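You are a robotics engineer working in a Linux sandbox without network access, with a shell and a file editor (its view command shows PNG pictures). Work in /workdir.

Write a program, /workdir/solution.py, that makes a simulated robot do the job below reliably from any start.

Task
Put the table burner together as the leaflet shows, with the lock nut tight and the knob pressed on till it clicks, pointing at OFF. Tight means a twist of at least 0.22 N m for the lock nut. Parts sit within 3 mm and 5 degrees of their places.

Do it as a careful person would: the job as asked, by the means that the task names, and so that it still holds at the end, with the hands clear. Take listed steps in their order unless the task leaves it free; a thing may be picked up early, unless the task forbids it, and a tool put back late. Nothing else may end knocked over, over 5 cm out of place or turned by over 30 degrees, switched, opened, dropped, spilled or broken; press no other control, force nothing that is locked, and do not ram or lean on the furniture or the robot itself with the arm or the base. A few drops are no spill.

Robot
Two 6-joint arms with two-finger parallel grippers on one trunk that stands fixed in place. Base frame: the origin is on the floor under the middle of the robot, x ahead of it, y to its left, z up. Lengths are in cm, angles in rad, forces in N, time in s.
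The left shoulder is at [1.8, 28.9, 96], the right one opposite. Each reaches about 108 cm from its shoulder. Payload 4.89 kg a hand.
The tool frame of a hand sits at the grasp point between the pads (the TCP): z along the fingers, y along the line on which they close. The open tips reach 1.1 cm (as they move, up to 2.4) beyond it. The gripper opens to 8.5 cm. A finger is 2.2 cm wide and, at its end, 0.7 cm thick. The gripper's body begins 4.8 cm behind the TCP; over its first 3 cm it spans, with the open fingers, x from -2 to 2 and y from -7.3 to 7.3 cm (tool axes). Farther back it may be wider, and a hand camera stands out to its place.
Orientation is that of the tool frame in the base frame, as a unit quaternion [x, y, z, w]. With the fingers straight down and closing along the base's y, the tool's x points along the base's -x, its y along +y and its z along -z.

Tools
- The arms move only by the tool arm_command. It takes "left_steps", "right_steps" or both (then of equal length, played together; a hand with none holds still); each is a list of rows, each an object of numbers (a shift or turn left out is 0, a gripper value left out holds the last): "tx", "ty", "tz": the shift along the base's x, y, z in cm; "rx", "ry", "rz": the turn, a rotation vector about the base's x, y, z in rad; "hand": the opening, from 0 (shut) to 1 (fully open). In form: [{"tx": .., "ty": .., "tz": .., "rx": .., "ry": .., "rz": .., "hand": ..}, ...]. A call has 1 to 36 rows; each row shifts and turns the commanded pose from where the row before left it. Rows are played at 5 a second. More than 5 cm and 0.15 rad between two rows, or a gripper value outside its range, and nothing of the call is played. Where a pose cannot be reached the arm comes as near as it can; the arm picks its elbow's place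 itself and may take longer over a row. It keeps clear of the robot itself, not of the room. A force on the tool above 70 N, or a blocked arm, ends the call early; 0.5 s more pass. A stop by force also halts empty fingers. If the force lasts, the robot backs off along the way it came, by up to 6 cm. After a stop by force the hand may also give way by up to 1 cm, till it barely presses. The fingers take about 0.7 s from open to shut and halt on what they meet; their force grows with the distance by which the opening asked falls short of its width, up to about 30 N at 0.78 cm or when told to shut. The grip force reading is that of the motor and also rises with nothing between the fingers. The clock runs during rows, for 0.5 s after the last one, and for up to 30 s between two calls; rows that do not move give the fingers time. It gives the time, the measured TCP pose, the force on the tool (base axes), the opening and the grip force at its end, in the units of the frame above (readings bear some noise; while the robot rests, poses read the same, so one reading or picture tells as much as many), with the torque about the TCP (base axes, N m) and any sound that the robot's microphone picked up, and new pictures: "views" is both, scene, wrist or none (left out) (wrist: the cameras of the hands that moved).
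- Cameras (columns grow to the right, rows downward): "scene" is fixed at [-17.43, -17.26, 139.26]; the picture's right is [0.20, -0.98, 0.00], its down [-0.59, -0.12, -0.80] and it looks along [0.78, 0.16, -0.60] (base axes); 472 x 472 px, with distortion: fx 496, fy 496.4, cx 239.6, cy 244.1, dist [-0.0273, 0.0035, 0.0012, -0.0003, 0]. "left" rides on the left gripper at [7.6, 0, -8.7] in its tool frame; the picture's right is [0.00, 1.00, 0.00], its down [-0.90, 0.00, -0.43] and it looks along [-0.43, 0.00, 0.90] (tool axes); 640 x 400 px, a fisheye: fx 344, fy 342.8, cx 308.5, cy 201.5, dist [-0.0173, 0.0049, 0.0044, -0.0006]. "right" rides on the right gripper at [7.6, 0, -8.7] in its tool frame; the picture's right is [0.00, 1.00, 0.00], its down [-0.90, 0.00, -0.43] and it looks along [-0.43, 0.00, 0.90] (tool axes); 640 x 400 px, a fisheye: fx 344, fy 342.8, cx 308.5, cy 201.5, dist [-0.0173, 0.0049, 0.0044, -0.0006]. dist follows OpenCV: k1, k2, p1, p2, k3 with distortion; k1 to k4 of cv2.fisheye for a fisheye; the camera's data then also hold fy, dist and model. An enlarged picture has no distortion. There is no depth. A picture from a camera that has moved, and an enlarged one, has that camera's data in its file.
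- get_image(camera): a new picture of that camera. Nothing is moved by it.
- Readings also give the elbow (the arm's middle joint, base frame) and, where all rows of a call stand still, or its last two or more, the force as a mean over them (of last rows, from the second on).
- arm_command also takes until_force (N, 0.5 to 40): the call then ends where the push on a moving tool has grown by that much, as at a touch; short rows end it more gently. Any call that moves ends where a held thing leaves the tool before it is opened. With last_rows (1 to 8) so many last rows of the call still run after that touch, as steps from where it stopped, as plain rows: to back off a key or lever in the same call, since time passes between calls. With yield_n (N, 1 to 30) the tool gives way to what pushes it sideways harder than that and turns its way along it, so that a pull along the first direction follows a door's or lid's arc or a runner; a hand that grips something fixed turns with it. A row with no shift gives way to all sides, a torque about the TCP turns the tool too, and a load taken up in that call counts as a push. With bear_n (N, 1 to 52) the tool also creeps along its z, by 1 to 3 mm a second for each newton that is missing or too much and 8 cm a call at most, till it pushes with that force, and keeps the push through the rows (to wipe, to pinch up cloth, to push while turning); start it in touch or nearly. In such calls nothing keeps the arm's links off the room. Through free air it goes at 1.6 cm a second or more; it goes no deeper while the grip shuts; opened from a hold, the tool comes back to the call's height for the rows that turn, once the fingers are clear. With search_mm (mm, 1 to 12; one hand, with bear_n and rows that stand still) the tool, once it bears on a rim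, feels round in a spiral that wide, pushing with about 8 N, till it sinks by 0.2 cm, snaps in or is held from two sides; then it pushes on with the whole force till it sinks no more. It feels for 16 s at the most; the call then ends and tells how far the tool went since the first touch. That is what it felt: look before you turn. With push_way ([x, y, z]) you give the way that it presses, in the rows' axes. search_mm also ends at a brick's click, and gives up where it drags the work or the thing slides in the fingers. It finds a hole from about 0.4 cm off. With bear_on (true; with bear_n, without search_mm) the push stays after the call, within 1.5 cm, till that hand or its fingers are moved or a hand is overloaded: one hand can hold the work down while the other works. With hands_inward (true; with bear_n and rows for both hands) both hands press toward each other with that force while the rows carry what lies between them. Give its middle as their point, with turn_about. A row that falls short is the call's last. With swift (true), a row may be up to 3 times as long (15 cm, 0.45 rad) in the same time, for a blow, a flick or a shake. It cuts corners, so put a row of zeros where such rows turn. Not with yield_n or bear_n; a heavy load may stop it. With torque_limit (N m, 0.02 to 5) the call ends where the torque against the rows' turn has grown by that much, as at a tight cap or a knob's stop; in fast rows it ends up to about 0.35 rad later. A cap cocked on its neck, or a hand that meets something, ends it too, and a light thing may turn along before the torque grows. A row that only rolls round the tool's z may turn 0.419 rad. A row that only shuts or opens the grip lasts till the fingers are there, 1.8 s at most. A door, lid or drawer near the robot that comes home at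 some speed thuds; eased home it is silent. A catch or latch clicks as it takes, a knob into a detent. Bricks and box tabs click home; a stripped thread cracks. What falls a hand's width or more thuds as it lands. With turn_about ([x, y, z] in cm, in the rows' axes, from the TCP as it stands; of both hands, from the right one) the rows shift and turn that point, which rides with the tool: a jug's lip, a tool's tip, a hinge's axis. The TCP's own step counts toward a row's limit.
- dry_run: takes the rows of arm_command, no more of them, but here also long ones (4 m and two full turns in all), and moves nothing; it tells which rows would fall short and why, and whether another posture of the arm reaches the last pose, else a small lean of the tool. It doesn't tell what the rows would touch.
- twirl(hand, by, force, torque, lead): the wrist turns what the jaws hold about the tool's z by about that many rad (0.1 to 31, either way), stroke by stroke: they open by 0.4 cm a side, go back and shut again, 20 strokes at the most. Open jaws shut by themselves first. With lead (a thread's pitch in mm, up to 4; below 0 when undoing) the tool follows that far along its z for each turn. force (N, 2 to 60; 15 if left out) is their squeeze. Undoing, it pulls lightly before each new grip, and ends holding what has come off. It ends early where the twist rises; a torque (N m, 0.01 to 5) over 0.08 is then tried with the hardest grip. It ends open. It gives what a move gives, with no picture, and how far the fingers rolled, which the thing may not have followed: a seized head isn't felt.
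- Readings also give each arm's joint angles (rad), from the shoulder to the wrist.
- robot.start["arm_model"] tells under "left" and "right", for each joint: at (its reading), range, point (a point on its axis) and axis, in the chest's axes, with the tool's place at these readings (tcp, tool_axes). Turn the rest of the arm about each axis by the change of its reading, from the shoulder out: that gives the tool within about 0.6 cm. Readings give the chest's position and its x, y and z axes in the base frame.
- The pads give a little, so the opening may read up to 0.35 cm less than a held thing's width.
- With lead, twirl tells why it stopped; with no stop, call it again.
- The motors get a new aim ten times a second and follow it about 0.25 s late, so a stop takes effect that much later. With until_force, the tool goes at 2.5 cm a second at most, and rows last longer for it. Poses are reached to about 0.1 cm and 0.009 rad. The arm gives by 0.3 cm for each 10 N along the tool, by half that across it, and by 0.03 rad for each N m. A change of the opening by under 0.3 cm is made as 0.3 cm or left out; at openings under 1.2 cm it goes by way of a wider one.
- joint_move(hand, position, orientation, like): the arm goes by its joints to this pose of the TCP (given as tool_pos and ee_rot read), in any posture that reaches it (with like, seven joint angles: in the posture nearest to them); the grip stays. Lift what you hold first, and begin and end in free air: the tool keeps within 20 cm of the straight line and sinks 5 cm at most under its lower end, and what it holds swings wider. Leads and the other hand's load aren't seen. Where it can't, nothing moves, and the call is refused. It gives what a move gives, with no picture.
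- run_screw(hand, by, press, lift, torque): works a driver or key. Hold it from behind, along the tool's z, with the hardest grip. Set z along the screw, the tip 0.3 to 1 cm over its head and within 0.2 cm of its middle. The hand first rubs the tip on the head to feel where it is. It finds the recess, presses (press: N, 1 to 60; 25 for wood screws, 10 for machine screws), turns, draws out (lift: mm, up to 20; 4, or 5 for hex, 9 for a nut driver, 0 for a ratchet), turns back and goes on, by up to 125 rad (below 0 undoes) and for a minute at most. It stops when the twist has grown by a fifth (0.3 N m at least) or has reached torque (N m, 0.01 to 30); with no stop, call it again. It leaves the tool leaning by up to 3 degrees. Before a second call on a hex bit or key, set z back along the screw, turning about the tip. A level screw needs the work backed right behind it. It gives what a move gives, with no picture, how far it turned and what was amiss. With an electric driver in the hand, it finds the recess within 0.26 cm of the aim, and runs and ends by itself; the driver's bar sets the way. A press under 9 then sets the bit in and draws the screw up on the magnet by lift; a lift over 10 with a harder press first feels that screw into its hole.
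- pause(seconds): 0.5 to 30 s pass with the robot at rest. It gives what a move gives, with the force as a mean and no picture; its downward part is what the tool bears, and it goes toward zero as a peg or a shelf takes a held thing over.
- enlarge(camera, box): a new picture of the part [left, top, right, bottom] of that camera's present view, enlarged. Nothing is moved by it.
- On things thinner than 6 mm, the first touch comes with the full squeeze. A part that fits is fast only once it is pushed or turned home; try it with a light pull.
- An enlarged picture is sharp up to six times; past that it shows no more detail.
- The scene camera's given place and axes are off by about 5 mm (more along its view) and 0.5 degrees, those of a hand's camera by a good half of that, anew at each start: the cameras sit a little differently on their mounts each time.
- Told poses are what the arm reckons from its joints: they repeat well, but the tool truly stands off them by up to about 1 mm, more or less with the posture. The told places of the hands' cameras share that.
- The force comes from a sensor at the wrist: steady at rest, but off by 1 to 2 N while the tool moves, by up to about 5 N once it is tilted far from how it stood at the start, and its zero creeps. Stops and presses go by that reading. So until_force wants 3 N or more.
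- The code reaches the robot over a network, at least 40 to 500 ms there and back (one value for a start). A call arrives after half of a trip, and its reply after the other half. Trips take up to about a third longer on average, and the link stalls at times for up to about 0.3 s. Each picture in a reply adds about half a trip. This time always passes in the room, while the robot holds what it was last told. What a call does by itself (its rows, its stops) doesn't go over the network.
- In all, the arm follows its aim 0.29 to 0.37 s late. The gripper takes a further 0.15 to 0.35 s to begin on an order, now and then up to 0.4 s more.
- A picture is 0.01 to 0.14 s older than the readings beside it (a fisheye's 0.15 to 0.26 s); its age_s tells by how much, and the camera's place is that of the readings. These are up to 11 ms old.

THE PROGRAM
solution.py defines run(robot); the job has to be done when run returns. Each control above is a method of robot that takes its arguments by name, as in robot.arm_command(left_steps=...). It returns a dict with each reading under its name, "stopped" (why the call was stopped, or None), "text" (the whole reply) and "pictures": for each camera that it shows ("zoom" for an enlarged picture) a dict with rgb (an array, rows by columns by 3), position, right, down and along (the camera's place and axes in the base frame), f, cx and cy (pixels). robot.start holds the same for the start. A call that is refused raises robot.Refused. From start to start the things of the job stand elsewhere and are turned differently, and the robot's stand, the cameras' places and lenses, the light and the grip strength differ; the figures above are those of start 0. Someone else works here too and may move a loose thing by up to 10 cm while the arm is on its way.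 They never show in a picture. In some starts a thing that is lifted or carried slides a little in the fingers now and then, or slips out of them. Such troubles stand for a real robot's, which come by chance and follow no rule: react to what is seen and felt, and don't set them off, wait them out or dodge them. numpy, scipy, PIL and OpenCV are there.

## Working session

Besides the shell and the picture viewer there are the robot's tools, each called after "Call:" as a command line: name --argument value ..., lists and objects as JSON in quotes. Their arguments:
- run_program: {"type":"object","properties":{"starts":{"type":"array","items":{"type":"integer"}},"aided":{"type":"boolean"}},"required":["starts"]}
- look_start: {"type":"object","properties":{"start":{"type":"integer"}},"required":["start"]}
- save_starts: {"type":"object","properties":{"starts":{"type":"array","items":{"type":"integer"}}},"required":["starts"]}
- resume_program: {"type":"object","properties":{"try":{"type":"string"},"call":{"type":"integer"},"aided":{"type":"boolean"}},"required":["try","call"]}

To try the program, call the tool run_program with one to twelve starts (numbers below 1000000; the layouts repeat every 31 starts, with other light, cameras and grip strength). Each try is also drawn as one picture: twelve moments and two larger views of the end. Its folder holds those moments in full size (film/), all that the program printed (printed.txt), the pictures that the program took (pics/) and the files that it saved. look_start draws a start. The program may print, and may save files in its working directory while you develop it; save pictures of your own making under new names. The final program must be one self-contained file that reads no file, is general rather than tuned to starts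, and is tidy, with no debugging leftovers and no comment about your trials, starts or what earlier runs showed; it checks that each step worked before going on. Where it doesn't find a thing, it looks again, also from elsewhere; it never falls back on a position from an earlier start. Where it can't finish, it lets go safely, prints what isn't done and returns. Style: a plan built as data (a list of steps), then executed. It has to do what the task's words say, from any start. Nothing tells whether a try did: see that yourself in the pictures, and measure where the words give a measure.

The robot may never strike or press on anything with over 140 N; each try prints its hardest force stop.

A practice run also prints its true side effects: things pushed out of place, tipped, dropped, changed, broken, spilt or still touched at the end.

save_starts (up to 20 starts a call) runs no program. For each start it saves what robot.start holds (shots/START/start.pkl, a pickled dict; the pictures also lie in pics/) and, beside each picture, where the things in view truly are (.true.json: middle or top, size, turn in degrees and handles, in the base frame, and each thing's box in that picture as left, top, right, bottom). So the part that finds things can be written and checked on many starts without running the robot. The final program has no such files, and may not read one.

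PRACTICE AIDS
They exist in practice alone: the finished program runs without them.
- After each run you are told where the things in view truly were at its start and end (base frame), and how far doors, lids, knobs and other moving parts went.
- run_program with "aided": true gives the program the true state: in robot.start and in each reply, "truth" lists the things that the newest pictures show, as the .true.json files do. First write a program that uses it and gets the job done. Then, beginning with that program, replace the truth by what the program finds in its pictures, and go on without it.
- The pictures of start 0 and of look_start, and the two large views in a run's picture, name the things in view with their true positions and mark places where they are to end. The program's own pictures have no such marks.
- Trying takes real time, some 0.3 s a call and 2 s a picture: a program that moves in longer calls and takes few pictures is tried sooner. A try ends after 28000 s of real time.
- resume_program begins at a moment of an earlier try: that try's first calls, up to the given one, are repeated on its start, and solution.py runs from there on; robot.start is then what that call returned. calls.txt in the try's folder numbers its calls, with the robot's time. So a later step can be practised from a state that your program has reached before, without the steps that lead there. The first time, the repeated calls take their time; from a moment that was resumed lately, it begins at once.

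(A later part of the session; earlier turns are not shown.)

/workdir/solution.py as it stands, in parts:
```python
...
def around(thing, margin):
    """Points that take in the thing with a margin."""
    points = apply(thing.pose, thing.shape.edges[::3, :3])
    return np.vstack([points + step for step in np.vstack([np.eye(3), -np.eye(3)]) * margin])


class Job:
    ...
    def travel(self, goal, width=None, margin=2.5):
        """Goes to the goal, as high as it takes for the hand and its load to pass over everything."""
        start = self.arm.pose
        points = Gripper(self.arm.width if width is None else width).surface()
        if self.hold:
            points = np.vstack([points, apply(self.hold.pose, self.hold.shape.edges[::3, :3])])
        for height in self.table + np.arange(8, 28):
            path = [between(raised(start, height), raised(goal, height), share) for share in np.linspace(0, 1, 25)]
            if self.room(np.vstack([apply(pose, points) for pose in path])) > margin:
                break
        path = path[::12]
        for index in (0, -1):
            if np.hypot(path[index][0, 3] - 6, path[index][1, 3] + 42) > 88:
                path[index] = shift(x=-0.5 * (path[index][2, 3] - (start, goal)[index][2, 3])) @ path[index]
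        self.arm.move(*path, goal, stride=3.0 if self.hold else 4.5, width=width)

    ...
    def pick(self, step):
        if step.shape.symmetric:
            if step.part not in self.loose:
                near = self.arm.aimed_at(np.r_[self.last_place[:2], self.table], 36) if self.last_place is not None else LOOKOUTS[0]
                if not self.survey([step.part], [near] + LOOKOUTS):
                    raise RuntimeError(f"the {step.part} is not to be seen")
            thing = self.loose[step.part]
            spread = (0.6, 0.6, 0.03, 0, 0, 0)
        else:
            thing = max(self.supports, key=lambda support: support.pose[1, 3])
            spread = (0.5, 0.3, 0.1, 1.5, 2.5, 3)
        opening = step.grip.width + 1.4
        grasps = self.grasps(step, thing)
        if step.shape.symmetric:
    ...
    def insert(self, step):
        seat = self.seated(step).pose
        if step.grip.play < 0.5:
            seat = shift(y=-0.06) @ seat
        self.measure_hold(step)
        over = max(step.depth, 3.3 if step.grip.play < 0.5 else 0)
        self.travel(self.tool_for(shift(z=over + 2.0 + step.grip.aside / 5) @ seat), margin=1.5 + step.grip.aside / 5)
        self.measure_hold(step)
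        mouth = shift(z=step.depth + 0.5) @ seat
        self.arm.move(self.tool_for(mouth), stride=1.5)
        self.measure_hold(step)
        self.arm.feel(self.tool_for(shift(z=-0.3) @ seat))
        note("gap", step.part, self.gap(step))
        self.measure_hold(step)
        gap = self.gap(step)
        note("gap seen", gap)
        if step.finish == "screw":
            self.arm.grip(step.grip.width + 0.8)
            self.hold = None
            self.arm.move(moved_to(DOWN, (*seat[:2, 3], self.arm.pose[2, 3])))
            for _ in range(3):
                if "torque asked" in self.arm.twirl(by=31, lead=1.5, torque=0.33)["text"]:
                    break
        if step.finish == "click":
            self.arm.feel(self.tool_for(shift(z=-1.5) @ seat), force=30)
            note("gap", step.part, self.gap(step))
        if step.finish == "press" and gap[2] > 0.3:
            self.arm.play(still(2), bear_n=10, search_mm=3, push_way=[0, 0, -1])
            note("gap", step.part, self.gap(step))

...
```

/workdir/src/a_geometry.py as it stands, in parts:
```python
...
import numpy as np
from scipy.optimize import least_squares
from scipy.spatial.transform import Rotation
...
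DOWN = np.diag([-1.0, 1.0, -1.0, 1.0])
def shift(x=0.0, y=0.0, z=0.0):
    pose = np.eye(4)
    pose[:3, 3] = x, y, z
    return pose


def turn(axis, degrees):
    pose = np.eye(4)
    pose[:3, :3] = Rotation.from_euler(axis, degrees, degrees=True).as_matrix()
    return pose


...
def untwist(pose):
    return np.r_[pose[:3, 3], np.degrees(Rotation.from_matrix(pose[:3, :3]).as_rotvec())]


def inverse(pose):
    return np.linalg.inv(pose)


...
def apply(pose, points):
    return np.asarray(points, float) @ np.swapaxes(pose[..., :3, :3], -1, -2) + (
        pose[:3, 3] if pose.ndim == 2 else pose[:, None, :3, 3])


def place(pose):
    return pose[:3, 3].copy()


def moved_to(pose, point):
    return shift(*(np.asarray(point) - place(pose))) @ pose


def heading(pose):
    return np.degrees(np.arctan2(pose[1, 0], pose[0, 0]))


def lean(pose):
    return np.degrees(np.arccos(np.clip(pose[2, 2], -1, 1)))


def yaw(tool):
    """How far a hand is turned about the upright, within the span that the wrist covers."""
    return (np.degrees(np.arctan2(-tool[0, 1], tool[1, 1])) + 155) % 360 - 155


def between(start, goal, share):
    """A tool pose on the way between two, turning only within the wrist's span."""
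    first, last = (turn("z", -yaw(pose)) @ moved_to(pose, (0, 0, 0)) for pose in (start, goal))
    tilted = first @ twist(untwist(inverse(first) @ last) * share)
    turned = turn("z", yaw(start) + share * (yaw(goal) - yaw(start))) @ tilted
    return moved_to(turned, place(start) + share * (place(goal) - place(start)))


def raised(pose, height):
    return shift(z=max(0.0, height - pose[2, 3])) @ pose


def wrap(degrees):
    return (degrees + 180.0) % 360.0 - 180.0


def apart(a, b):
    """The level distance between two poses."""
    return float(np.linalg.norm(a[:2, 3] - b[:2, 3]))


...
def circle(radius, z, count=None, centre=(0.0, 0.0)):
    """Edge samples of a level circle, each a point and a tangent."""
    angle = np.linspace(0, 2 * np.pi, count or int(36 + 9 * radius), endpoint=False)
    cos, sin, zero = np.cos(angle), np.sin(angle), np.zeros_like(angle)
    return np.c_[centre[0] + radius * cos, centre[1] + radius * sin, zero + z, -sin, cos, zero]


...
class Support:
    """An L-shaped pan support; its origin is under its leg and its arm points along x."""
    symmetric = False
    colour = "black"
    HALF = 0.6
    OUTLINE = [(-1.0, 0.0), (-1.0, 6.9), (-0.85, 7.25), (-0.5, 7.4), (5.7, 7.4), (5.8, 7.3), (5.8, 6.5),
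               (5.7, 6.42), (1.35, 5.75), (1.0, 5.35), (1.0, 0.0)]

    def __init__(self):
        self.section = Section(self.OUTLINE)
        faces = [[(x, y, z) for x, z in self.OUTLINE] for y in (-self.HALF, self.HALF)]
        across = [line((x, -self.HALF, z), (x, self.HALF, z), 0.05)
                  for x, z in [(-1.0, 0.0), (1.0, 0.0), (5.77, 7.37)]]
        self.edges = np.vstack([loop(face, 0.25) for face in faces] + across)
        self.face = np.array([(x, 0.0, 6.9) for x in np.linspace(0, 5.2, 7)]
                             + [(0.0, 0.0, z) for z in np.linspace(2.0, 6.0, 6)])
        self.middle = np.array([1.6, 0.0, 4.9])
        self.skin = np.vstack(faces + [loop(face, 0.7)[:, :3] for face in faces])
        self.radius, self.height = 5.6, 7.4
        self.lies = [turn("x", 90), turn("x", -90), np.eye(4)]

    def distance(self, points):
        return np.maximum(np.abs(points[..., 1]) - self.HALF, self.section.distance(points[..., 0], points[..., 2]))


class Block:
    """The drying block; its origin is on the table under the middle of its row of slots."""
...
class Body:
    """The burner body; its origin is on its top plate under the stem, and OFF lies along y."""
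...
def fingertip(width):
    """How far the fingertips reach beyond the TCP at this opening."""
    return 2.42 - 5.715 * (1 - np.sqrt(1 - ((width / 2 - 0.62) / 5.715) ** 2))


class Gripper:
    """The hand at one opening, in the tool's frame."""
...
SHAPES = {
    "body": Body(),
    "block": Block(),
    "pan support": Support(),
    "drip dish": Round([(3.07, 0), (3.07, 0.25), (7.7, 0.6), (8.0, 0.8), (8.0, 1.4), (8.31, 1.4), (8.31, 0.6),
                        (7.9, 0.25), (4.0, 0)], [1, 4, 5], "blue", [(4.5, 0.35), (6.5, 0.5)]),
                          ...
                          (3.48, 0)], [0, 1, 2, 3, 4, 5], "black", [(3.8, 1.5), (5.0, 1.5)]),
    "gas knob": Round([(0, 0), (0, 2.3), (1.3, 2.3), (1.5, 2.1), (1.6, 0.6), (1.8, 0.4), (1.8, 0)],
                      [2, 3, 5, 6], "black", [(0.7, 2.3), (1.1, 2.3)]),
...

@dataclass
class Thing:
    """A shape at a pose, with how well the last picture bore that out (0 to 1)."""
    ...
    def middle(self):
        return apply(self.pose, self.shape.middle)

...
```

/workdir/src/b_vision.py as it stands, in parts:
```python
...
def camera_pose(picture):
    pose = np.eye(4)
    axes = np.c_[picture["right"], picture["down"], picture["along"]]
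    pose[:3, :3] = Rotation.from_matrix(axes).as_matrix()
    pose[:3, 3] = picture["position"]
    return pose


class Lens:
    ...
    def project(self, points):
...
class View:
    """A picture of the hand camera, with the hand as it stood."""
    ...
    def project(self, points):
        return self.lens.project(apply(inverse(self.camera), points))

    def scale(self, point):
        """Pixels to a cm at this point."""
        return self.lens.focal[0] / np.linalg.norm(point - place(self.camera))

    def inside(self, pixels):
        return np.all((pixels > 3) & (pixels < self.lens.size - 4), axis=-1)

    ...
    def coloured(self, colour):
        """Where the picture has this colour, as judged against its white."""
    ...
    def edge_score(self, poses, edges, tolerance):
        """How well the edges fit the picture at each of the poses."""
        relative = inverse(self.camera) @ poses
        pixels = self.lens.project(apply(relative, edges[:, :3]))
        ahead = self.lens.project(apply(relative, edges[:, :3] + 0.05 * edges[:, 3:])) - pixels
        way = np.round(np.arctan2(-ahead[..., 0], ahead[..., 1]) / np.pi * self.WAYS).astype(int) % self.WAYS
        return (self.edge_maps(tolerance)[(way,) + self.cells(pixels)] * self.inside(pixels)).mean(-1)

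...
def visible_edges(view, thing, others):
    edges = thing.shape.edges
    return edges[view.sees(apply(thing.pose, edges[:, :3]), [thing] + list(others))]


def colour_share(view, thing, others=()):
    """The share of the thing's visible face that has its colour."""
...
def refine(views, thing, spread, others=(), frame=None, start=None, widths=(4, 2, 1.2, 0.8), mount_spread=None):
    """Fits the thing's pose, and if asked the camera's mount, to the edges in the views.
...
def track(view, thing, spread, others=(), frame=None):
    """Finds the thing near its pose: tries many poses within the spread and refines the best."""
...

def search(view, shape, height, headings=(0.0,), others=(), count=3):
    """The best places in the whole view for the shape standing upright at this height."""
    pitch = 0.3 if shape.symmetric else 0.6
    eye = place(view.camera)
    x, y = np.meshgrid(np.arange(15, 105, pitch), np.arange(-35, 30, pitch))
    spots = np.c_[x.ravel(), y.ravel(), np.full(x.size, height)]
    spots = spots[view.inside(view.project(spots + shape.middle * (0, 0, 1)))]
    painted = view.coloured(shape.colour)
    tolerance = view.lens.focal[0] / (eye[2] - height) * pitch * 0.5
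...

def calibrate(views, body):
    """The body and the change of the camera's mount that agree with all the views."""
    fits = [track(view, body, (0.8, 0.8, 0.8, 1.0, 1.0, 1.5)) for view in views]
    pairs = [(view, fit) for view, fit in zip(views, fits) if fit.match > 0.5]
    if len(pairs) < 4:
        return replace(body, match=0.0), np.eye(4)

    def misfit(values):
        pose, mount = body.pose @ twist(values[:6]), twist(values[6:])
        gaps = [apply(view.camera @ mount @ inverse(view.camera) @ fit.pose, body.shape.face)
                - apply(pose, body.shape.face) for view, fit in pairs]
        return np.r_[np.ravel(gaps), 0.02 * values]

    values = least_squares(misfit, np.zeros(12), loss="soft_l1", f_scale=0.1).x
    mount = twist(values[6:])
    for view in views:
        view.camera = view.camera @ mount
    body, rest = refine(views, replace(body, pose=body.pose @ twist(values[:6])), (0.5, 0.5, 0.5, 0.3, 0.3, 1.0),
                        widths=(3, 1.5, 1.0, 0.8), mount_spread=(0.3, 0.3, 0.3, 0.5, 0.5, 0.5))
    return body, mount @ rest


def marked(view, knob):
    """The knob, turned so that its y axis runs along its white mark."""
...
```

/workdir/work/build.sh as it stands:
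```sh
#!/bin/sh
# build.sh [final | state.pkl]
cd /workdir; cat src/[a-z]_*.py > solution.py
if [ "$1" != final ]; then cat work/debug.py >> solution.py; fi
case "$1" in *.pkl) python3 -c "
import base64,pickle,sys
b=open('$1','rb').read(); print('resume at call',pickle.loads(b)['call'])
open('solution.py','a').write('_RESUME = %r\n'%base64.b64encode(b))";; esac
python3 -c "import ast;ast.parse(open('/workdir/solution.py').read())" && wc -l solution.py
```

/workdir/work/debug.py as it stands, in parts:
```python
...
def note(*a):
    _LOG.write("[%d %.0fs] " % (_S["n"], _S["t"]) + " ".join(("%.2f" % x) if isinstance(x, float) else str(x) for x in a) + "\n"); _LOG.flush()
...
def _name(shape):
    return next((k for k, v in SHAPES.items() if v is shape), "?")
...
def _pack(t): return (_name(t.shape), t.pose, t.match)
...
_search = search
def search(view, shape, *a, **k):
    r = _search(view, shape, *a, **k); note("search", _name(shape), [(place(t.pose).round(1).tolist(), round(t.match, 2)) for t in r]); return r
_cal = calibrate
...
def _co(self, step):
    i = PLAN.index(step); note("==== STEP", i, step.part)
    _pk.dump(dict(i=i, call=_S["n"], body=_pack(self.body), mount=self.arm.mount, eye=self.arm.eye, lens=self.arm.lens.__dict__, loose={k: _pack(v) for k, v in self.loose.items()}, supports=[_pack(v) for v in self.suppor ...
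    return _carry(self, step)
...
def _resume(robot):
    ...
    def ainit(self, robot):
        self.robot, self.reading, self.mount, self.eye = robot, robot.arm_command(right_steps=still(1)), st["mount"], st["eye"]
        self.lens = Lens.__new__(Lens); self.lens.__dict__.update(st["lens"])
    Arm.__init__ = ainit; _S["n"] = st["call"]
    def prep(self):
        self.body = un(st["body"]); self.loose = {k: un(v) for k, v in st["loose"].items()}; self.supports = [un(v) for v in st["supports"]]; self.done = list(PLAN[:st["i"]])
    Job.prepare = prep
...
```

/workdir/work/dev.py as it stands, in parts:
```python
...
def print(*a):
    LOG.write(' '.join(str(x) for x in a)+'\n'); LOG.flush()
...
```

```bash
cd /workdir && python3 - <<'E'
s=open('src/b_vision.py').read()
i=s.index('def search(view'); j=s.index('def calibrate(')
s=s[:i]+'''def standing(shape, height, headings=(0.0,)):
    """Upright poses all over the work area at this height, one batch for each heading."""
    pitch = 0.3 if shape.symmetric else 0.6
    x, y = np.meshgrid(np.arange(15, 105, pitch), np.arange(-35, 30, pitch))
    for angle in headings:
        poses = np.tile(turn("z", angle), (x.size, 1, 1))
        poses[:, :3, 3] = np.c_[x.ravel(), y.ravel(), np.full(x.size, height)]
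        yield poses


def fallen(shape, things, table, centre, reach):
    """Poses in which the shape can have come to rest near the centre, on the table or on the things."""
    pitch = 0.4
    cells, border = int(reach / pitch), int(shape.radius / pitch) + 3
    steps = np.arange(-cells - border, cells + border + 1) * pitch
    ground = np.stack(np.meshgrid(centre[0] + steps, centre[1] + steps, 0.0, indexing="ij"), -1)[:, :, 0]
    relief = np.full(ground.shape[:2], table, np.float32)
    for thing in things:
        near = np.linalg.norm(ground[..., :2] - thing.middle()[:2], axis=-1) < 1.7 * thing.shape.radius
        heights = table + np.arange(0, 14, 0.1)
        solid = thing.distance(ground[near][:, None] + heights[:, None] * (0, 0, 1)) < 0.02
        relief[near] = np.maximum(relief[near], (solid * heights).max(1, initial=table))
    windows = np.lib.stride_tricks.sliding_window_view(relief, (2 * cells + 1,) * 2)
    spots = ground[border:-border, border:-border]
    rolls, nods = range(0, 360, 10), [0] if shape.symmetric else range(-90, 91, 10)
    for angle in range(0, 180 if shape.symmetric else 360, 12):
        turns = np.array([[turn("z", angle) @ turn("y", nod) @ turn("x", roll) @ shift(*-shape.middle)
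                           for nod in nods] for roll in rolls])
        levels = np.empty(turns.shape[:2] + spots.shape[:2], np.float32)
        for index in np.ndindex(turns.shape[:2]):
            skin = apply(turns[index], shape.skin).astype(np.float32)
            row, column = np.round(skin[:, :2] / pitch).astype(int).T + border
            levels[index] = (windows[row, column] - skin[:, 2, None, None]).max(0)
        stable = levels <= minimum_filter(levels, (3, 3, 1, 1), mode=("wrap", "nearest", "nearest", "nearest")) + 0.1
        for index in np.ndindex(turns.shape[:2]):
            middles = spots[stable[index]] + levels[index][stable[index]][:, None] * (0, 0, 1)
            poses = np.tile(turns[index], (len(middles), 1, 1))
            poses[:, :3, 3] += middles
            yield poses


def search(view, shape, batches, spread, others=(), count=3):
    """The poses that fit the view best, out of batches that each share one orientation."""
    painted = view.coloured(shape.colour)
    found, scores, tolerance = [], [], None

    def shares(poses, points):
        pixels = view.project(apply(poses, points))
        return (painted[view.cells(pixels)] & view.inside(pixels)).mean(1)

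    for poses in batches:
        poses = poses[shares(poses, shape.face[::4]) > 0.3]
        share = shares(poses, shape.face)
        poses, share = poses[share > 0.35], share[share > 0.35]
        if len(poses):
            tolerance = tolerance or view.scale(place(poses[len(poses) // 2])) * spread[0] / 2.5
            edges = exposed_edges(shape, poses[0], view.camera[:3, 2])
            score = view.edge_score(poses, edges, tolerance) * (0.5 + 0.5 * share)
            best = np.argsort(-score)[:300]
            found.append(poses[best])
            scores.append(score[best])
    if not found:
        return []
    poses, scores, things = np.vstack(found), np.concatenate(scores), []
    corners = apply(poses, shape.face[[0, -1]] * (0, 0, 1) if shape.symmetric else shape.face[[6, 7]])
    while len(things) < count and scores.max() > 0.15:
        best = scores.argmax()
        scores[np.linalg.norm(corners - corners[best], axis=-1).max(1) < 1.2] = 0
        thing = refine([view], Thing(shape, poses[best]), spread, others, widths=(2 * tolerance, tolerance, 1.0))[0]
        seen = len(visible_edges(view, thing, others)) / len(shape.edges)
        trust = (0.5 + 0.5 * colour_share(view, thing, others)) * min(1.0, seen / 0.4)
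        things.append(replace(thing, match=thing.match * trust))
    return sorted(things, key=lambda thing: -thing.match)


def exposed_edges(shape, pose, sight):
    """Some fifty samples of the edges that the shape does not hide from this line of sight."""
    edges = shape.edges[::max(1, len(shape.edges) // 90)]
    rays = edges[:, None, :3] - np.arange(0.1, 2.5, 0.15)[:, None] * (sight @ pose[:3, :3])
    return edges[shape.distance(rays).min(1) > -0.03]


'''+s[j:]
open('src/b_vision.py','w').write(s)
s=open('src/a_geometry.py').read()
s=s.replace("from scipy.optimize","from scipy.ndimage import minimum_filter\nfrom scipy.optimize")
open('src/a_geometry.py','w').write(s)
E
cat > src/c_arm.py <<'E'
# ---------------------------------------------------------------------------------------------
# Moving
# ---------------------------------------------------------------------------------------------

OPEN = 8.53
SHOULDER = np.array([6.0, -42.0, 96.0])
STRETCH = 80.3


class Trouble(Exception):
    """An attempt went wrong; another one may mend it."""


class Failure(Exception):
    """The job can't be finished."""


def tool_pose(reading, side):
    pose = shift(*reading[side + "_tool_pos"])
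    pose[:3, :3] = Rotation.from_quat(reading[side + "_ee_rot"]).as_matrix()
    return pose


def wrist(tool):
    """The middles of the right arm's three wrist housings for this tool pose, from the hand inwards."""
    outer = place(tool) - 24.2 * tool[:3, 2]
    x, y = (outer - SHOULDER)[:2]
    pan = np.arctan2(y, x) - np.arcsin(min(1.0, 13.3 / np.hypot(x, y)))
    axis = np.array([-np.sin(pan), np.cos(pan), 0.0])
    link = np.cross(axis, tool[:3, 2])
    inner = outer + 10.0 * link / np.linalg.norm(link)
    return np.array([outer, inner, inner - 13.3 * axis])


def in_reach(tool):
    return 22.0 < np.linalg.norm(wrist(tool)[2] - SHOULDER) < STRETCH


def drawn_in(tool):
    """The tool pose, brought as much nearer to the robot as the arm's length requires."""
    while np.linalg.norm(wrist(tool)[2] - SHOULDER) > STRETCH:
        tool = shift(*0.005 * (SHOULDER - place(tool))[:2]) @ tool
    return tool


def outline(tool, width):
    """Points on the hand and on the undersides of the wrist."""
    underside = np.vstack([circle(r, z, 6)[:, :3] for r, z in [(2.5, -5.8), (5.5, -3.0)]])
    return np.vstack([apply(tool, Gripper(width).skin)] + [middle + underside for middle in wrist(tool)])


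def rows_along(start, path, stride):
    """The rows that lead in straight lines through the poses of the path."""
    rows = []
    for goal in path:
        way = np.r_[place(goal) - place(start), Rotation.from_matrix(goal[:3, :3] @ start[:3, :3].T).as_rotvec()]
        count = int(np.ceil(max(np.linalg.norm(way[:3]) / stride, np.linalg.norm(way[3:]) / 0.14, 1)))
        rows += [dict(zip(("tx", "ty", "tz", "rx", "ry", "rz"), map(float, way / count))) for _ in range(count)]
        start = goal
    return rows


def still(count):
    return [{"tz": 0.0} for _ in range(count)]


class Arm:
    """The right arm with its hand and camera."""

    def __init__(self, robot):
        self.robot, self.reading = robot, robot.start
        picture = robot.start["pictures"]["right"]
        self.lens = Lens(picture)
        self.eye = inverse(self.pose) @ camera_pose(picture)
        self.mount = np.eye(4)
        self.clicked = False

    @property
    def pose(self):
        return tool_pose(self.reading, "right")

    @property
    def width(self):
        return self.reading["right_width"]

    def play(self, rows, **options):
        """Plays the rows and tells why they were stopped, if they were."""
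        for first in range(0, len(rows), 36):
            self.reading = self.robot.arm_command(right_steps=rows[first:first + 36], **options)
            self.clicked |= any(sound in self.reading["text"].partition("heard:")[2] for sound in ("snap", "click"))
            if self.reading["stopped"]:
                return self.reading["stopped"]
        return None

    def move(self, *path, stride=4.5, width=None):
        """Goes through free air and comes to rest."""
        rows = rows_along(self.pose, path, stride) + still(2)
        if width is not None:
            rows[0]["hand"] = float(np.clip(width / OPEN, 0, 1))
        stopped = self.play(rows)
        if stopped:
            raise Trouble(f"a move was {stopped}")

    def feel(self, goal, force=5.0, stride=0.3):
        """Goes gently towards the goal and tells whether it touched something on the way."""
        return self.play(rows_along(self.pose, [goal], stride) + still(1), until_force=force) is not None

    def grip(self, width):
        self.play([{"hand": float(np.clip(width / OPEN, 0, 1))}] + still(1))

    def twirl(self, **options):
        self.reading = self.robot.twirl(hand="right", **options)
        return self.reading["text"]

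    def look(self, points=None):
        """A view of all that the camera sees, or one enlarged around these points."""
        box = None
        if points is not None:
            pixels = self.lens.project(apply(inverse(self.pose @ self.eye @ self.mount), points))
            low, high = np.maximum(pixels.min(0) - 12, 0), np.minimum(pixels.max(0) + 12, self.lens.size)
            if min(high - low) > 20 and max(high - low) < 340:
                box = [int(value) for value in (*low, *high)]
        if box:
            picture = self.robot.enlarge(camera="right", box=box)["pictures"]["zoom"]
        else:
            picture = self.robot.get_image(camera="right")["pictures"]["right"]
        return View(picture, self.mount, Thing(Gripper(self.width), self.pose))

    def aimed_at(self, point, distance, angle=0.0, pitch=0.0):
        """The tool pose that has the point in the middle of the picture, or as near that as can be."""
        pose = turn("z", angle) @ turn("y", -pitch) @ DOWN
        return drawn_in(shift(*(point - apply(pose @ self.eye, (0, 0, distance)))) @ pose)


def park_left_arm(robot):
    start = tool_pose(robot.start, "left")
    rows = rows_along(start, [shift(z=18) @ start, moved_to(start, (35, 50, 125))], 4.5)
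    robot.arm_command(left_steps=rows[:36])


E
cat > src/d_plan.py <<'E'
# ---------------------------------------------------------------------------------------------
# The plan
# ---------------------------------------------------------------------------------------------

@dataclass(frozen=True, eq=False)
class Grip:
    """A way to hold a part: the tool's pose on it, the opening, and whether it can be put on so."""
    tool: np.ndarray
    width: float
    fits: bool


def pinch(at, width, low, pitch, fits, behind=0.8):
    """The grip that closes along the y axis of `at`, leans about it and keeps the fingertips `low` above it."""
    rise = behind * np.cos(np.radians(pitch)) + 1.1 * abs(np.sin(np.radians(pitch)))
    tool = at @ shift(z=low + rise) @ turn("y", -pitch) @ DOWN @ shift(z=behind - fingertip(width))
    return Grip(tool, width, fits)


def round_grips(width, tips, aside=0.0, pitches=(), angles=range(0, 360, 15)):
    """Grips across a round part or, `aside` from its axis, on its wall; the leaning ones serve to fetch it."""
    places = [(angle, turn("z", angle) @ shift(y=y)) for angle in range(0, 360, 15) for y in {aside, -aside}]
    return [pinch(at, width, tips, 0, angle in angles) for angle, at in places] + [
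        pinch(at, width, 0.3, sign * pitch, False) for _, at in places for pitch in pitches for sign in (1, -1)]


def support_grips():
    """Grips on the corner of a standing support, and on the leg or the arm of one that lies flat."""
    grips = [pinch(shift(0.4), 1.21, 4.75, pitch, True, behind=1.2) for pitch in range(14, 43, 4)]
    for side in (1, -1):
        leg = shift(0.0, -0.6 * side, 3.47) @ turn("x", -90 * side) @ turn("z", -90 * side)
        arm = shift(3.4, -0.6 * side, 6.7) @ turn("x", -90 * side)
        grips.append(pinch(leg, 2.0, 0.1, -55, True))
        grips += [pinch(at @ turn("z", angle), width, 0.15, pitch, False) for at, width in [(leg, 2.0), (arm, 1.4)]
                  for angle in (0, 180) for pitch in (0, 20, -20, 35, -35)]
    return grips


@dataclass(frozen=True, eq=False)
class Step:
    """A part, its seat on the body and its grips.

    `depth` is the way from its first touch to the seat, `short` how far above the seat it may be let go,
    `play` how much the fingers can open there, and `finish` how it is made fast.
    """
    part: str
    seat: np.ndarray
    grips: list
    depth: float
    short: float = 0.3
    play: float = 1.0
    finish: str = ""

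    @property
    def shape(self):
        return SHAPES[self.part]


PLAN = [
    Step("drip dish", shift(z=0.0), round_grips(0.3, 0.7, aside=8.15), depth=3.6),
    Step("burner base", shift(z=0.8), round_grips(0.55, 0.9, aside=5.13), depth=2.8),
    Step("lock nut", shift(z=1.3), round_grips(3.17, 0.35, pitches=(20, 35, 55)), depth=2.3, short=1.15,
         finish="screw"),
    Step("small flame crown", shift(z=2.5), round_grips(3.81, 0.8, pitches=(20, 35, 55)), depth=1.1),
    Step("small enamel disc", shift(z=3.88), round_grips(4.2, 0.6, pitches=(20, 35)), depth=0.62),
    Step("large flame crown", shift(z=2.1), round_grips(2.11, 1.1, aside=4.5, pitches=(20, 35)), depth=0.7, play=0.2),
    Step("enamel ring", shift(z=3.6), round_grips(2.88, 0.8, aside=4.25, pitches=(20, 35)), depth=0.6, short=0.5,
         play=0.2),
    Step("gas knob", Body.SPINDLE @ shift(z=0.22), round_grips(3.23, 0.9, pitches=(20, 35, 55), angles=(0, 90, 270)),
         depth=1.2, short=0.45, finish="click"),
] + [Step("pan support", socket, support_grips(), depth=1.8, short=0.6) for socket in Body.SOCKETS]


E
cat > src/e_job.py <<'E'
# ---------------------------------------------------------------------------------------------
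# Knowing what is where
# ---------------------------------------------------------------------------------------------

TABLE_GUESS = 74.0
LOOKOUTS = [shift(x, y, z) @ turn("z", angle) @ DOWN for x, y, z, angle in [
    (52, -6, 104, 0), (30, -7, 103, 0), (72, -6, 101, 0), (70, -20, 102, 25), (42, -18, 102, 60), (62, 4, 104, -50)]]
CALIBRATION = [(0, 25), (100, 5), (50, -15), (-50, -15), (-100, 5)]
GOOD = 0.62
KNOB, SUPPORT, BLOCK = SHAPES["gas knob"], SHAPES["pan support"], SHAPES["block"]


def around(thing, margin):
    """Points that take in the thing with a margin."""
    points = apply(thing.pose, thing.shape.edges[::3, :3])
    return np.vstack([points + step for step in np.vstack([np.eye(3), -np.eye(3)]) * margin])


class Bench:
    """The body, the parts on it, around it and in the hand, and the ways to look for them."""

    def __init__(self, arm):
        self.arm = arm
        self.body = None
        self.done = []
        self.loose = []
        self.places = []
        self.hold = None

    @property
    def table(self):
        return self.body.pose[2, 3] - Body.HEIGHT if self.body else TABLE_GUESS

    def seated(self, step):
        return Thing(step.shape, self.body.pose @ step.seat)

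    def held(self):
        return replace(self.hold, pose=self.arm.pose @ self.hold.pose)

    def things(self):
        return [self.body, *map(self.seated, self.done), *self.loose] if self.body else []

    def room(self, points):
        """How far each point stays from all known things, up to 4 cm."""
        return np.min([thing.distance(points) for thing in self.things()] + [np.full(points.shape[:-1], 4.0)], axis=0)

    def travel(self, goal, width=None, margin=2.5):
        """Goes to the goal, as high as it takes for the hand and its load to pass over everything."""
        start, opening = self.arm.pose, max(self.arm.width, width or 0.0)
        load = apply(self.hold.pose, self.hold.shape.skin) if self.hold else np.empty((0, 3))
        for height in self.table + np.arange(8, 28):
            ends = drawn_in(raised(start, height)), drawn_in(raised(goal, height))
            path = [drawn_in(between(*ends, share)) for share in np.linspace(0, 1, 25)]
            points = np.vstack([np.vstack([outline(pose, opening), apply(pose, load)]) for pose in path])
            if min(self.room(points).min(), points[:, 2].min() - self.table) > margin:
                break
        self.arm.move(*path[::8], goal, stride=3.0 if self.hold else 4.5, width=width)

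    def examine(self, thing, spread, margin=1.0):
        """The thing as an enlarged picture shows it near its supposed pose."""
        view = self.arm.look(around(thing, margin))
        seen = track(view, thing, spread, [other for other in self.things() if other is not thing])
        return marked(view, seen) if thing.shape is KNOB and lean(seen.pose) < 40 else seen

    def on_table(self, thing):
        return lean(thing.pose) < 0.5 and abs(thing.pose[2, 3] - self.table) < 0.3

    def calibrate(self):
        """Finds the body and, from several views of it, how the camera sits on the hand."""
        view = self.find_body()
        body, views = self.body, []
        for angle, pitch in CALIBRATION:
            self.arm.move(self.arm.aimed_at(place(body.pose), 28, angle, pitch))
            views.append(self.arm.look(around(body, 0.5)))
        self.body, change = calibrate(views + [view], body)
        self.arm.mount = self.arm.mount @ change
        if self.body.match < GOOD:
            raise Trouble("the views of the burner body do not agree")

    def find_body(self):
        height, body = self.table + Body.HEIGHT, SHAPES["body"]
        for lookout in LOOKOUTS:
            self.travel(lookout, None if self.hold else OPEN)
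            view = self.arm.look()
            hiding = [self.held()] if self.hold else []
            for guess in search(view, body, standing(body, height, range(-30, 31, 5)), (0.5, 0.5, 0.4, 0, 0, 4), hiding):
                if guess.match > 0.35:
                    self.body = guess
                    return view
        raise Failure("the burner body is not to be seen")

    def check_body(self):
        """Makes sure that the body still stands where it was."""
        hiding = [*map(self.seated, self.done), *([self.held()] if self.hold else [])]
        seen = track(self.arm.look(), self.body, (0.15, 0.15, 0, 0, 0, 0.5), hiding)
        if seen.match < 0.4 or apart(seen.pose, self.body.pose) > 0.25:
            before = self.body
            self.find_body()
            guess = replace(self.body, pose=moved_to(self.body.pose, (*self.body.pose[:2, 3], before.pose[2, 3])))
            hiding = [*map(self.seated, self.done), *([self.held()] if self.hold else [])]
            seen = track(self.arm.look(around(guess, 1.0)), guess, (0.5, 0.5, 0, 0, 0, 2), hiding)
            self.body = before
            if seen.match > GOOD and np.abs(untwist(inverse(before.pose) @ seen.pose) / (1, 1, 1, 5, 5, 5)).max() > 0.2:
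                self.body = seen
            raise Trouble("the burner body had to be looked for again")

    def survey(self, shapes, lookouts):
        """Looks for these things standing on the table, from as many lookouts as it takes."""
        missing = list(shapes)
        for lookout in lookouts:
            if missing:
                self.travel(lookout, OPEN)
                view = self.arm.look()
                missing = [shape for shape in missing if not self.spot_standing(shape, view)]
        return not missing

    def spot_standing(self, shape, view):
        spread = (0.5, 0.5, 0.1, 0, 0, 0 if shape.symmetric else 4)
        poses = standing(shape, self.table, (0,) if shape.symmetric else range(-45, 46, 5))
        for guess in search(view, shape, poses, spread, self.things()):
            near = np.linalg.norm(place(guess.pose) - place(view.camera)) < 50
            if guess.match > 0.4 and near and self.room(guess.middle()) > 0:
                seen = self.examine(guess, spread)
                if seen.match > GOOD:
                    self.loose.append(seen)
                    return True
        return False

    def spot_fallen(self, shape, view, centre, reach):
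        poses = fallen(shape, self.things(), self.table, centre, reach)
        spread = (0.6, 0.6, 0.6, 7, 7, 0 if shape.symmetric else 7)
        guesses = [guess for guess in search(view, shape, poses, spread, self.things(), 12) if guess.match > 0.35]
        if guesses:
            close = self.arm.look(around(guesses[0], 2.0))
            fits = [track(close, guess, spread, self.things()) for guess in guesses[:5]]
            seen = max(fits, key=lambda fit: fit.match)
            if seen.match > GOOD:
                self.loose.insert(0, seen)
                return True
        return False

    def take_stock(self):
        """Finds the block anew and the supports that stand in it."""
        self.loose = [thing for thing in self.loose if thing.shape not in (BLOCK, SUPPORT)]
        if self.survey([BLOCK], LOOKOUTS[2:] + LOOKOUTS[:2]):
            block = self.loose[-1]
            self.travel(self.arm.aimed_at(block.middle(), 30, 0, 10))
            view = self.arm.look(around(block, 6.0))
            for slot in Block.SLOTS:
                seen = track(view, Thing(SUPPORT, block.pose @ slot), (0.3, 0.3, 0.1, 1.5, 2, 3), self.things())
                if seen.match > GOOD:
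                    self.loose.append(seen)

    def known(self, shape):
        return next((thing for thing in self.loose if thing.shape is shape), None)

    def find(self, shape, near):
        """Looks for a part: first around the point where it was last seen, if any, then everywhere."""
        if near is not None:
            centre = np.r_[near[:2], self.table + 3]
            for angle, distance in [(0, 33), (70, 30), (-70, 30)]:
                self.travel(self.arm.aimed_at(centre, distance, angle), OPEN)
                if self.spot_fallen(shape, self.arm.look(), centre, 13):
                    return self.known(shape)
        if shape is SUPPORT:
            self.take_stock()
        else:
            self.survey([shape], LOOKOUTS)
        for lookout in LOOKOUTS:
            if not self.known(shape):
                self.travel(lookout, OPEN)
                self.spot_fallen(shape, self.arm.look(), apply(lookout, (-7, 0, 0)), 22)
        return self.known(shape)


# ---------------------------------------------------------------------------------------------
# Doing it
# ---------------------------------------------------------------------------------------------

ATTEMPTS = 8
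SPARE = 1.4
NUT_TORQUE = 0.33
KNOB_PUSH = 24.0


class Job(Bench):
    def __init__(self, robot):
        super().__init__(Arm(robot))
        self.grip = None
        self.last_seen = None

    def prepare(self):
        park_left_arm(self.arm.robot)
        self.arm.move(LOOKOUTS[0], width=OPEN)
        for _ in range(3):
            try:
                self.calibrate()
                self.survey([step.shape for step in PLAN if step.shape.symmetric] + [BLOCK], LOOKOUTS[1:] + LOOKOUTS[:1])
                break
            except Trouble as trouble:
                print(f"Looking around again: {trouble}")
        else:
            raise Failure("the work could not be surveyed")
        self.places = [place(thing.pose) for thing in self.loose if 5 < thing.shape.radius < 9]
        if self.known(BLOCK):
            self.loose += [Thing(SUPPORT, self.known(BLOCK).pose @ slot) for slot in Block.SLOTS]

    # --- taking a part ---

    def effort(self, tool, width):
        """How awkward it is to have the hand at this pose; infinite where it can't be there."""
        tilt = lean(tool @ DOWN)
        over_the_edge = tool[1, 2] > 0.6
        if tilt > (58 if over_the_edge else 43) or not -140 < yaw(tool) < 170 or not in_reach(shift(z=3) @ tool):
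            return np.inf
        points = np.vstack([outline(tool @ shift(z=-back), width + SPARE) for back in (0, 1.5, 4)])
        room = self.room(points).min()
        if room < 0.08 or points[:, 2].min() < self.table:
            return np.inf
        return tilt / 10 + abs(yaw(tool)) / 60 + 8 * max(0.0, 0.7 - room) + abs(tool[1, 3] - self.body.pose[1, 3]) / 10

    def best_grip(self, pose, grips):
        efforts = [self.effort(pose @ grip.tool, grip.width) + 10 * (not grip.fits) for grip in grips]
        return grips[int(np.argmin(efforts))], min(efforts)

    def close_in(self, tool):
        """Brings the open fingers down around a part."""
        self.arm.move(tool @ shift(z=-2.0))
        if self.arm.feel(tool, stride=0.5) and np.linalg.norm(place(tool) - place(self.arm.pose)) > 0.3:
            raise Trouble("the fingers met something on their way down")

    def pick(self, step, thing):
        self.loose.remove(thing)
        self.last_seen = thing.middle()
        if self.on_table(thing):
            spread = (0.6, 0.6, 0.03, 0, 0, 0)
        else:
            spread = (0.4, 0.4, 0.2, 2, 2, 0 if step.shape.symmetric else 3)
        grip, effort = self.best_grip(thing.pose, step.grips)
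        if np.isinf(effort):
            raise Trouble("it lies where the hand can't take it")
        self.loose.append(thing)
        self.travel(drawn_in(thing.pose @ grip.tool @ shift(z=-4.5)), grip.width + SPARE)
        self.loose.remove(thing)
        seen = self.examine(thing, spread)
        if seen.match < GOOD - 0.1:
            raise Trouble("it is not where it was")
        if step.shape is KNOB and abs(wrap(heading(inverse(thing.pose) @ seen.pose))) > 25:
            self.loose.insert(0, seen)
            raise Trouble("it calls for another grip")
        self.close_in(seen.pose @ grip.tool)
        self.arm.grip(0.0)
        if not max(0.5 * grip.width, grip.width - 0.45) < self.arm.width < grip.width + 0.35:
            self.arm.grip(grip.width + SPARE)
            raise Trouble("the fingers did not close on it as they should")
        self.grip, self.hold = grip, replace(seen, pose=inverse(self.arm.pose) @ seen.pose)
        self.arm.move(shift(z=3.0) @ self.arm.pose, stride=0.6)

    def check_hold(self):
        if self.hold and self.arm.width < 0.5 * self.grip.width:
            self.last_seen, self.hold = self.held().middle(), None
            raise Trouble("it has slipped out of the fingers")

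    def measure_hold(self):
        """Sees how the part sits in the fingers, allowing for a slide only where the picture calls for it."""
        self.check_hold()
        tool, held = self.arm.pose, self.held()
        pads = moved_to(turn("z", yaw(tool)), apply(tool, (0, 0, fingertip(self.grip.width) - 0.8)))
        view, fits = self.arm.look(around(held, 1.0)), []
        for spread, doubt in [((0.04, 0.08, 0.04, 0.5, 0.4, 0.5), 0.0), ((0.15, 0.08, 0.3, 3, 3, 1), 0.03),
                              ((0.5, 0.15, 0.7, 12, 12, 2), 0.08)]:
            if not fits or max(fits)[0] < 0.9 - 2 * doubt:
                fit = track(view, held, spread, self.things(), pads)
                fits.append((fit.match - doubt, doubt, fit))
        seen = max(fits)[-1]
        if seen.shape is KNOB and self.grip.fits:
            seen = max(marked(view, seen), seen, key=lambda thing: thing.match)
        self.hold = replace(seen if seen.match > 0.5 else held, pose=inverse(tool) @ (seen if seen.match > 0.5 else held).pose, match=seen.match)

    def let_go(self, play):
        self.arm.grip(self.grip.width + play)
        thing, self.hold = self.held(), None
        self.last_seen = thing.middle()
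        self.arm.move(drawn_in(self.arm.pose @ shift(z=-4)), stride=1.0)
        return thing

    def set_down(self, step):
        """Lays the held part on a free place of the table, so that it can be taken better from there."""
        options = []
        for rank, lie in enumerate(step.shape.lies):
            for spot in self.places:
                for angle in range(0, 360, 20):
                    pose = turn("z", angle) @ lie @ shift(*-step.shape.middle)
                    pose = shift(*spot[:2], self.table - apply(pose, step.shape.skin)[:, 2].min()) @ pose
                    effort = self.effort(pose @ inverse(self.hold.pose), self.grip.width)
                    if np.isfinite(effort) and self.room(apply(pose, step.shape.skin)).min() > 1.0:
                        if step.shape is SUPPORT:
                            effort += min(30, self.best_grip(pose, [grip for grip in step.grips if grip.fits])[1])
                        options.append((effort + 20 * rank * step.shape.symmetric, len(options), pose))
        if not options:
            raise Trouble("there is no place to set it down")
        tool = min(options)[-1] @ inverse(self.hold.pose)
        self.travel(drawn_in(shift(z=3.0) @ tool))
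        self.check_hold()
        self.arm.feel(shift(z=-1.0) @ tool, force=4.0)
        self.check_hold()
        self.let_go(SPARE)

    # --- putting it on ---

    def tool_for(self, pose):
        """The tool pose that brings the held part to this pose, turned as suits the hand if the part is round."""
        goal = pose @ inverse(self.hold.pose)
        if self.hold.shape.symmetric and self.hold.shape is not KNOB:
            goal = pose @ turn("z", -yaw(goal)) @ inverse(self.hold.pose)
        return goal

    def gap(self, step):
        return self.held().pose[2, 3] - self.seated(step).pose[2, 3]

    def insert(self, step):
        seat = self.seated(step).pose
        aside = place(self.tool_for(seat))[:2] - place(seat)[:2]
        sway = np.linalg.norm(aside) / 5 * step.shape.symmetric
        if step.play < 0.5:
            seat = shift(*0.06 * aside / np.linalg.norm(aside)) @ seat
        over = max(step.depth, 3.3 * (step.play < 0.5)) + 2.0 + sway
        self.travel(self.tool_for(shift(z=over) @ seat), margin=1.5 + sway)
        self.check_hold()
        self.check_body()
        self.measure_hold()
        self.arm.move(self.tool_for(shift(z=step.depth + 0.8) @ seat), stride=1.0)
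        self.measure_hold()
        self.arm.feel(self.tool_for(shift(z=step.depth + 0.3) @ seat))
        self.arm.feel(self.tool_for(shift(z=-0.3) @ seat))
        self.check_hold()
        note("gap", self.gap(step))
        if self.gap(step) > step.short:
            self.arm.play(still(2), bear_n=10, search_mm=4, push_way=[0, 0, -1])
            self.check_hold()
            note("gap after search", self.gap(step))
        if self.gap(step) > step.short:
            raise Trouble("it does not go into its place")
        return self.let_go(step.play)

    def screw(self, step, nut):
        """Runs the nut down its thread until the wrist feels the torque."""
        grip = step.grips[0]
        tool = moved_to(np.eye(4), (*self.seated(step).pose[:2, 3], nut.pose[2, 3])) @ grip.tool
        self.travel(tool @ shift(z=-4), grip.width + SPARE, margin=1.0)
        self.close_in(tool)
        if self.tightened:
            self.arm.twirl(by=-7, lead=-1.5)
        self.tightened = any("torque asked" in self.arm.twirl(by=31, lead=1.5, torque=NUT_TORQUE) for _ in range(4))
        self.arm.move(shift(z=4) @ self.arm.pose, stride=1.0)
        if not self.tightened:
            raise Trouble("it does not come tight")

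    def click(self, step, knob):
        """Presses the knob home with the shut fingers, then turns it to OFF if it points elsewhere."""
        seat = self.seated(step)
        if not self.arm.clicked:
            top = seat.pose @ shift(z=KNOB.height + fingertip(0.0)) @ DOWN
            self.travel(top @ shift(z=-3.0), 0.0, margin=0.5)
            self.arm.move(top @ shift(z=-0.8))
            self.arm.feel(top @ shift(z=1.6), force=KNOB_PUSH, stride=0.15)
            self.arm.move(top @ shift(z=-3.0), stride=1.0)
            if not self.arm.clicked:
                raise Trouble("it does not click")
        self.travel(seat.pose @ step.grips[0].tool @ shift(z=-4.5), step.grips[0].width + SPARE, margin=1.0)
        knob = self.examine(seat, (0.15, 0.15, 0.15, 1, 1, 0))
        error = heading(inverse(seat.pose) @ knob.pose)
        if knob.match > GOOD and abs(error) > 2.0:
            start = error - 90 * round(error / 180 + 0.001 * np.sign(error))
            tool = seat.pose @ turn("z", start) @ step.grips[0].tool
            self.arm.move(tool @ shift(z=-4.5))
            self.close_in(tool)
            self.arm.grip(0.0)
            goal = seat.pose @ turn("z", start - error) @ inverse(seat.pose @ turn("z", start)) @ self.arm.pose
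            self.arm.play(rows_along(self.arm.pose, [goal], 1.0) + still(2), torque_limit=0.4)
            self.arm.grip(step.grips[0].width + SPARE)
            self.arm.move(shift(z=4) @ self.arm.pose, stride=1.0)

    def offset(self, step, thing):
        """How far the thing is off its seat, as a share of what is allowed: level, in height, and in angle."""
        gap = inverse(self.seated(step).pose) @ thing.pose
        spin = 0.0 if step.shape.symmetric and step.shape is not KNOB else abs(heading(gap)) / 3.5
        tilt = lean(gap) / (2.0 if step.shape.symmetric and step.shape.radius > 5 else 4.8)
        return np.hypot(*gap[:2, 3]) / 0.27, abs(gap[2, 3]) / 0.27, tilt, spin

    def confirm(self, step):
        """Tells whether the part is seen in its seat, from one side or else from another."""
        seat = self.seated(step)
        for angle in (0, 60):
            if step.shape.symmetric:
                self.travel(self.arm.aimed_at(seat.middle(), 24, angle), OPEN, margin=1.0)
            else:
                self.travel(self.arm.aimed_at(seat.middle(), 22, wrap(heading(seat.pose) - np.sign(heading(seat.pose)) * (45 + angle))), OPEN, margin=1.0)
            guess = seat if step.shape.symmetric else replace(seat, pose=seat.pose @ turn("y", 2.5))
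            seen = self.examine(guess, (0.2, 0.2, 0.3, 2, 2, 0 if step.shape.symmetric else 2))
            note("confirm", step.part, untwist(inverse(seat.pose) @ seen.pose), seen.match)
            if seen.match > GOOD and max(self.offset(step, seen)) < 1:
                return True
        return False

    def attempt(self, step):
        """Takes the step on from wherever the part is; returns whether it is done."""
        self.check_hold()
        if not self.hold:
            thing = self.known(step.shape) or self.find(step.shape, self.last_seen)
            if thing is None:
                raise Failure(f"the {step.part} is not to be seen")
            level, height, tilt, _ = self.offset(step, thing)
            if level < 1.5 and tilt < 1.5 and height * 0.27 < step.short + 0.2:
                self.loose.remove(thing)
            else:
                self.pick(step, thing)
        if self.hold:
            self.measure_hold()
            if not self.grip.fits or self.hold.match < 0.5:
                self.set_down(step)
                return False
            thing = self.insert(step)
        if step.finish:
            getattr(self, step.finish)(step, thing)
        if not self.confirm(step):
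            raise Trouble("it is not seen in its place")
        return True

    def carry_out(self, step):
        self.last_seen, self.tightened, self.arm.clicked = None, False, False
        for _ in range(ATTEMPTS):
            try:
                if self.attempt(step):
                    self.done.append(step)
                    return
            except Trouble as trouble:
                print(f"The {step.part}: {trouble}")
                self.back_off()
        raise Failure(f"the {step.part} could not be put on")

    def back_off(self):
        if self.hold and self.arm.width < 0.5 * self.grip.width:
            self.last_seen, self.hold = self.held().middle(), None
        way = shift(z=3) @ self.arm.pose if self.hold else self.arm.pose @ shift(z=-3)
        self.arm.play(rows_along(self.arm.pose, [drawn_in(way)], 1.0) + still(1))


def run(robot):
    job = Job(robot)
    try:
        job.prepare()
        for step in PLAN[len(job.done):]:
            job.carry_out(step)
    except Failure as failure:
        print(f"Not finished: {failure}")
    job.travel(LOOKOUTS[0])
    job.arm.look()
E
python3 - <<'E'
s=open('/workdir/work/debug.py').read()
s=s.replace('''loose={k: _pack(v) for k, v in self.loose.items()}, supports=[_pack(v) for v in self.supports])''','''loose=[_pack(v) for v in self.loose], places=self.places)''')
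s=s.replace('''self.loose = {k: un(v) for k, v in st["loose"].items()}; self.supports = [un(v) for v in st["supports"]]; self.done''','''self.loose = [un(v) for v in st["loose"]]; self.places = st["places"]; self.done''')
s=s.replace('''self.lens = Lens.__new__''','''self.clicked = False; self.lens = Lens.__new__''')
s=s.replace('''r = _search(view, shape, *a, **k); note("search", _name(shape), [(place(t.pose).round(1).tolist(), round(t.match, 2)) for t in r]); return r''','''t0 = _time.process_time(); r = _search(view, shape, *a, **k); note("search", _name(shape), [(t.middle().round(1).tolist(), round(lean(t.pose)), round(t.match, 2)) for t in r[:5]], "%.1fs" % (_time.process_time() - t0)); return r''')
open('/workdir/work/debug.py','w').write(s)
E
sed -i 's/^@dataclass$/@dataclass(eq=False)/' src/a_geometry.py; work/build.sh; python3 -m pyflakes solution.py 2>&1 | head
```

```text
1406 solution.py
python3.13: No module named pyflakes
```

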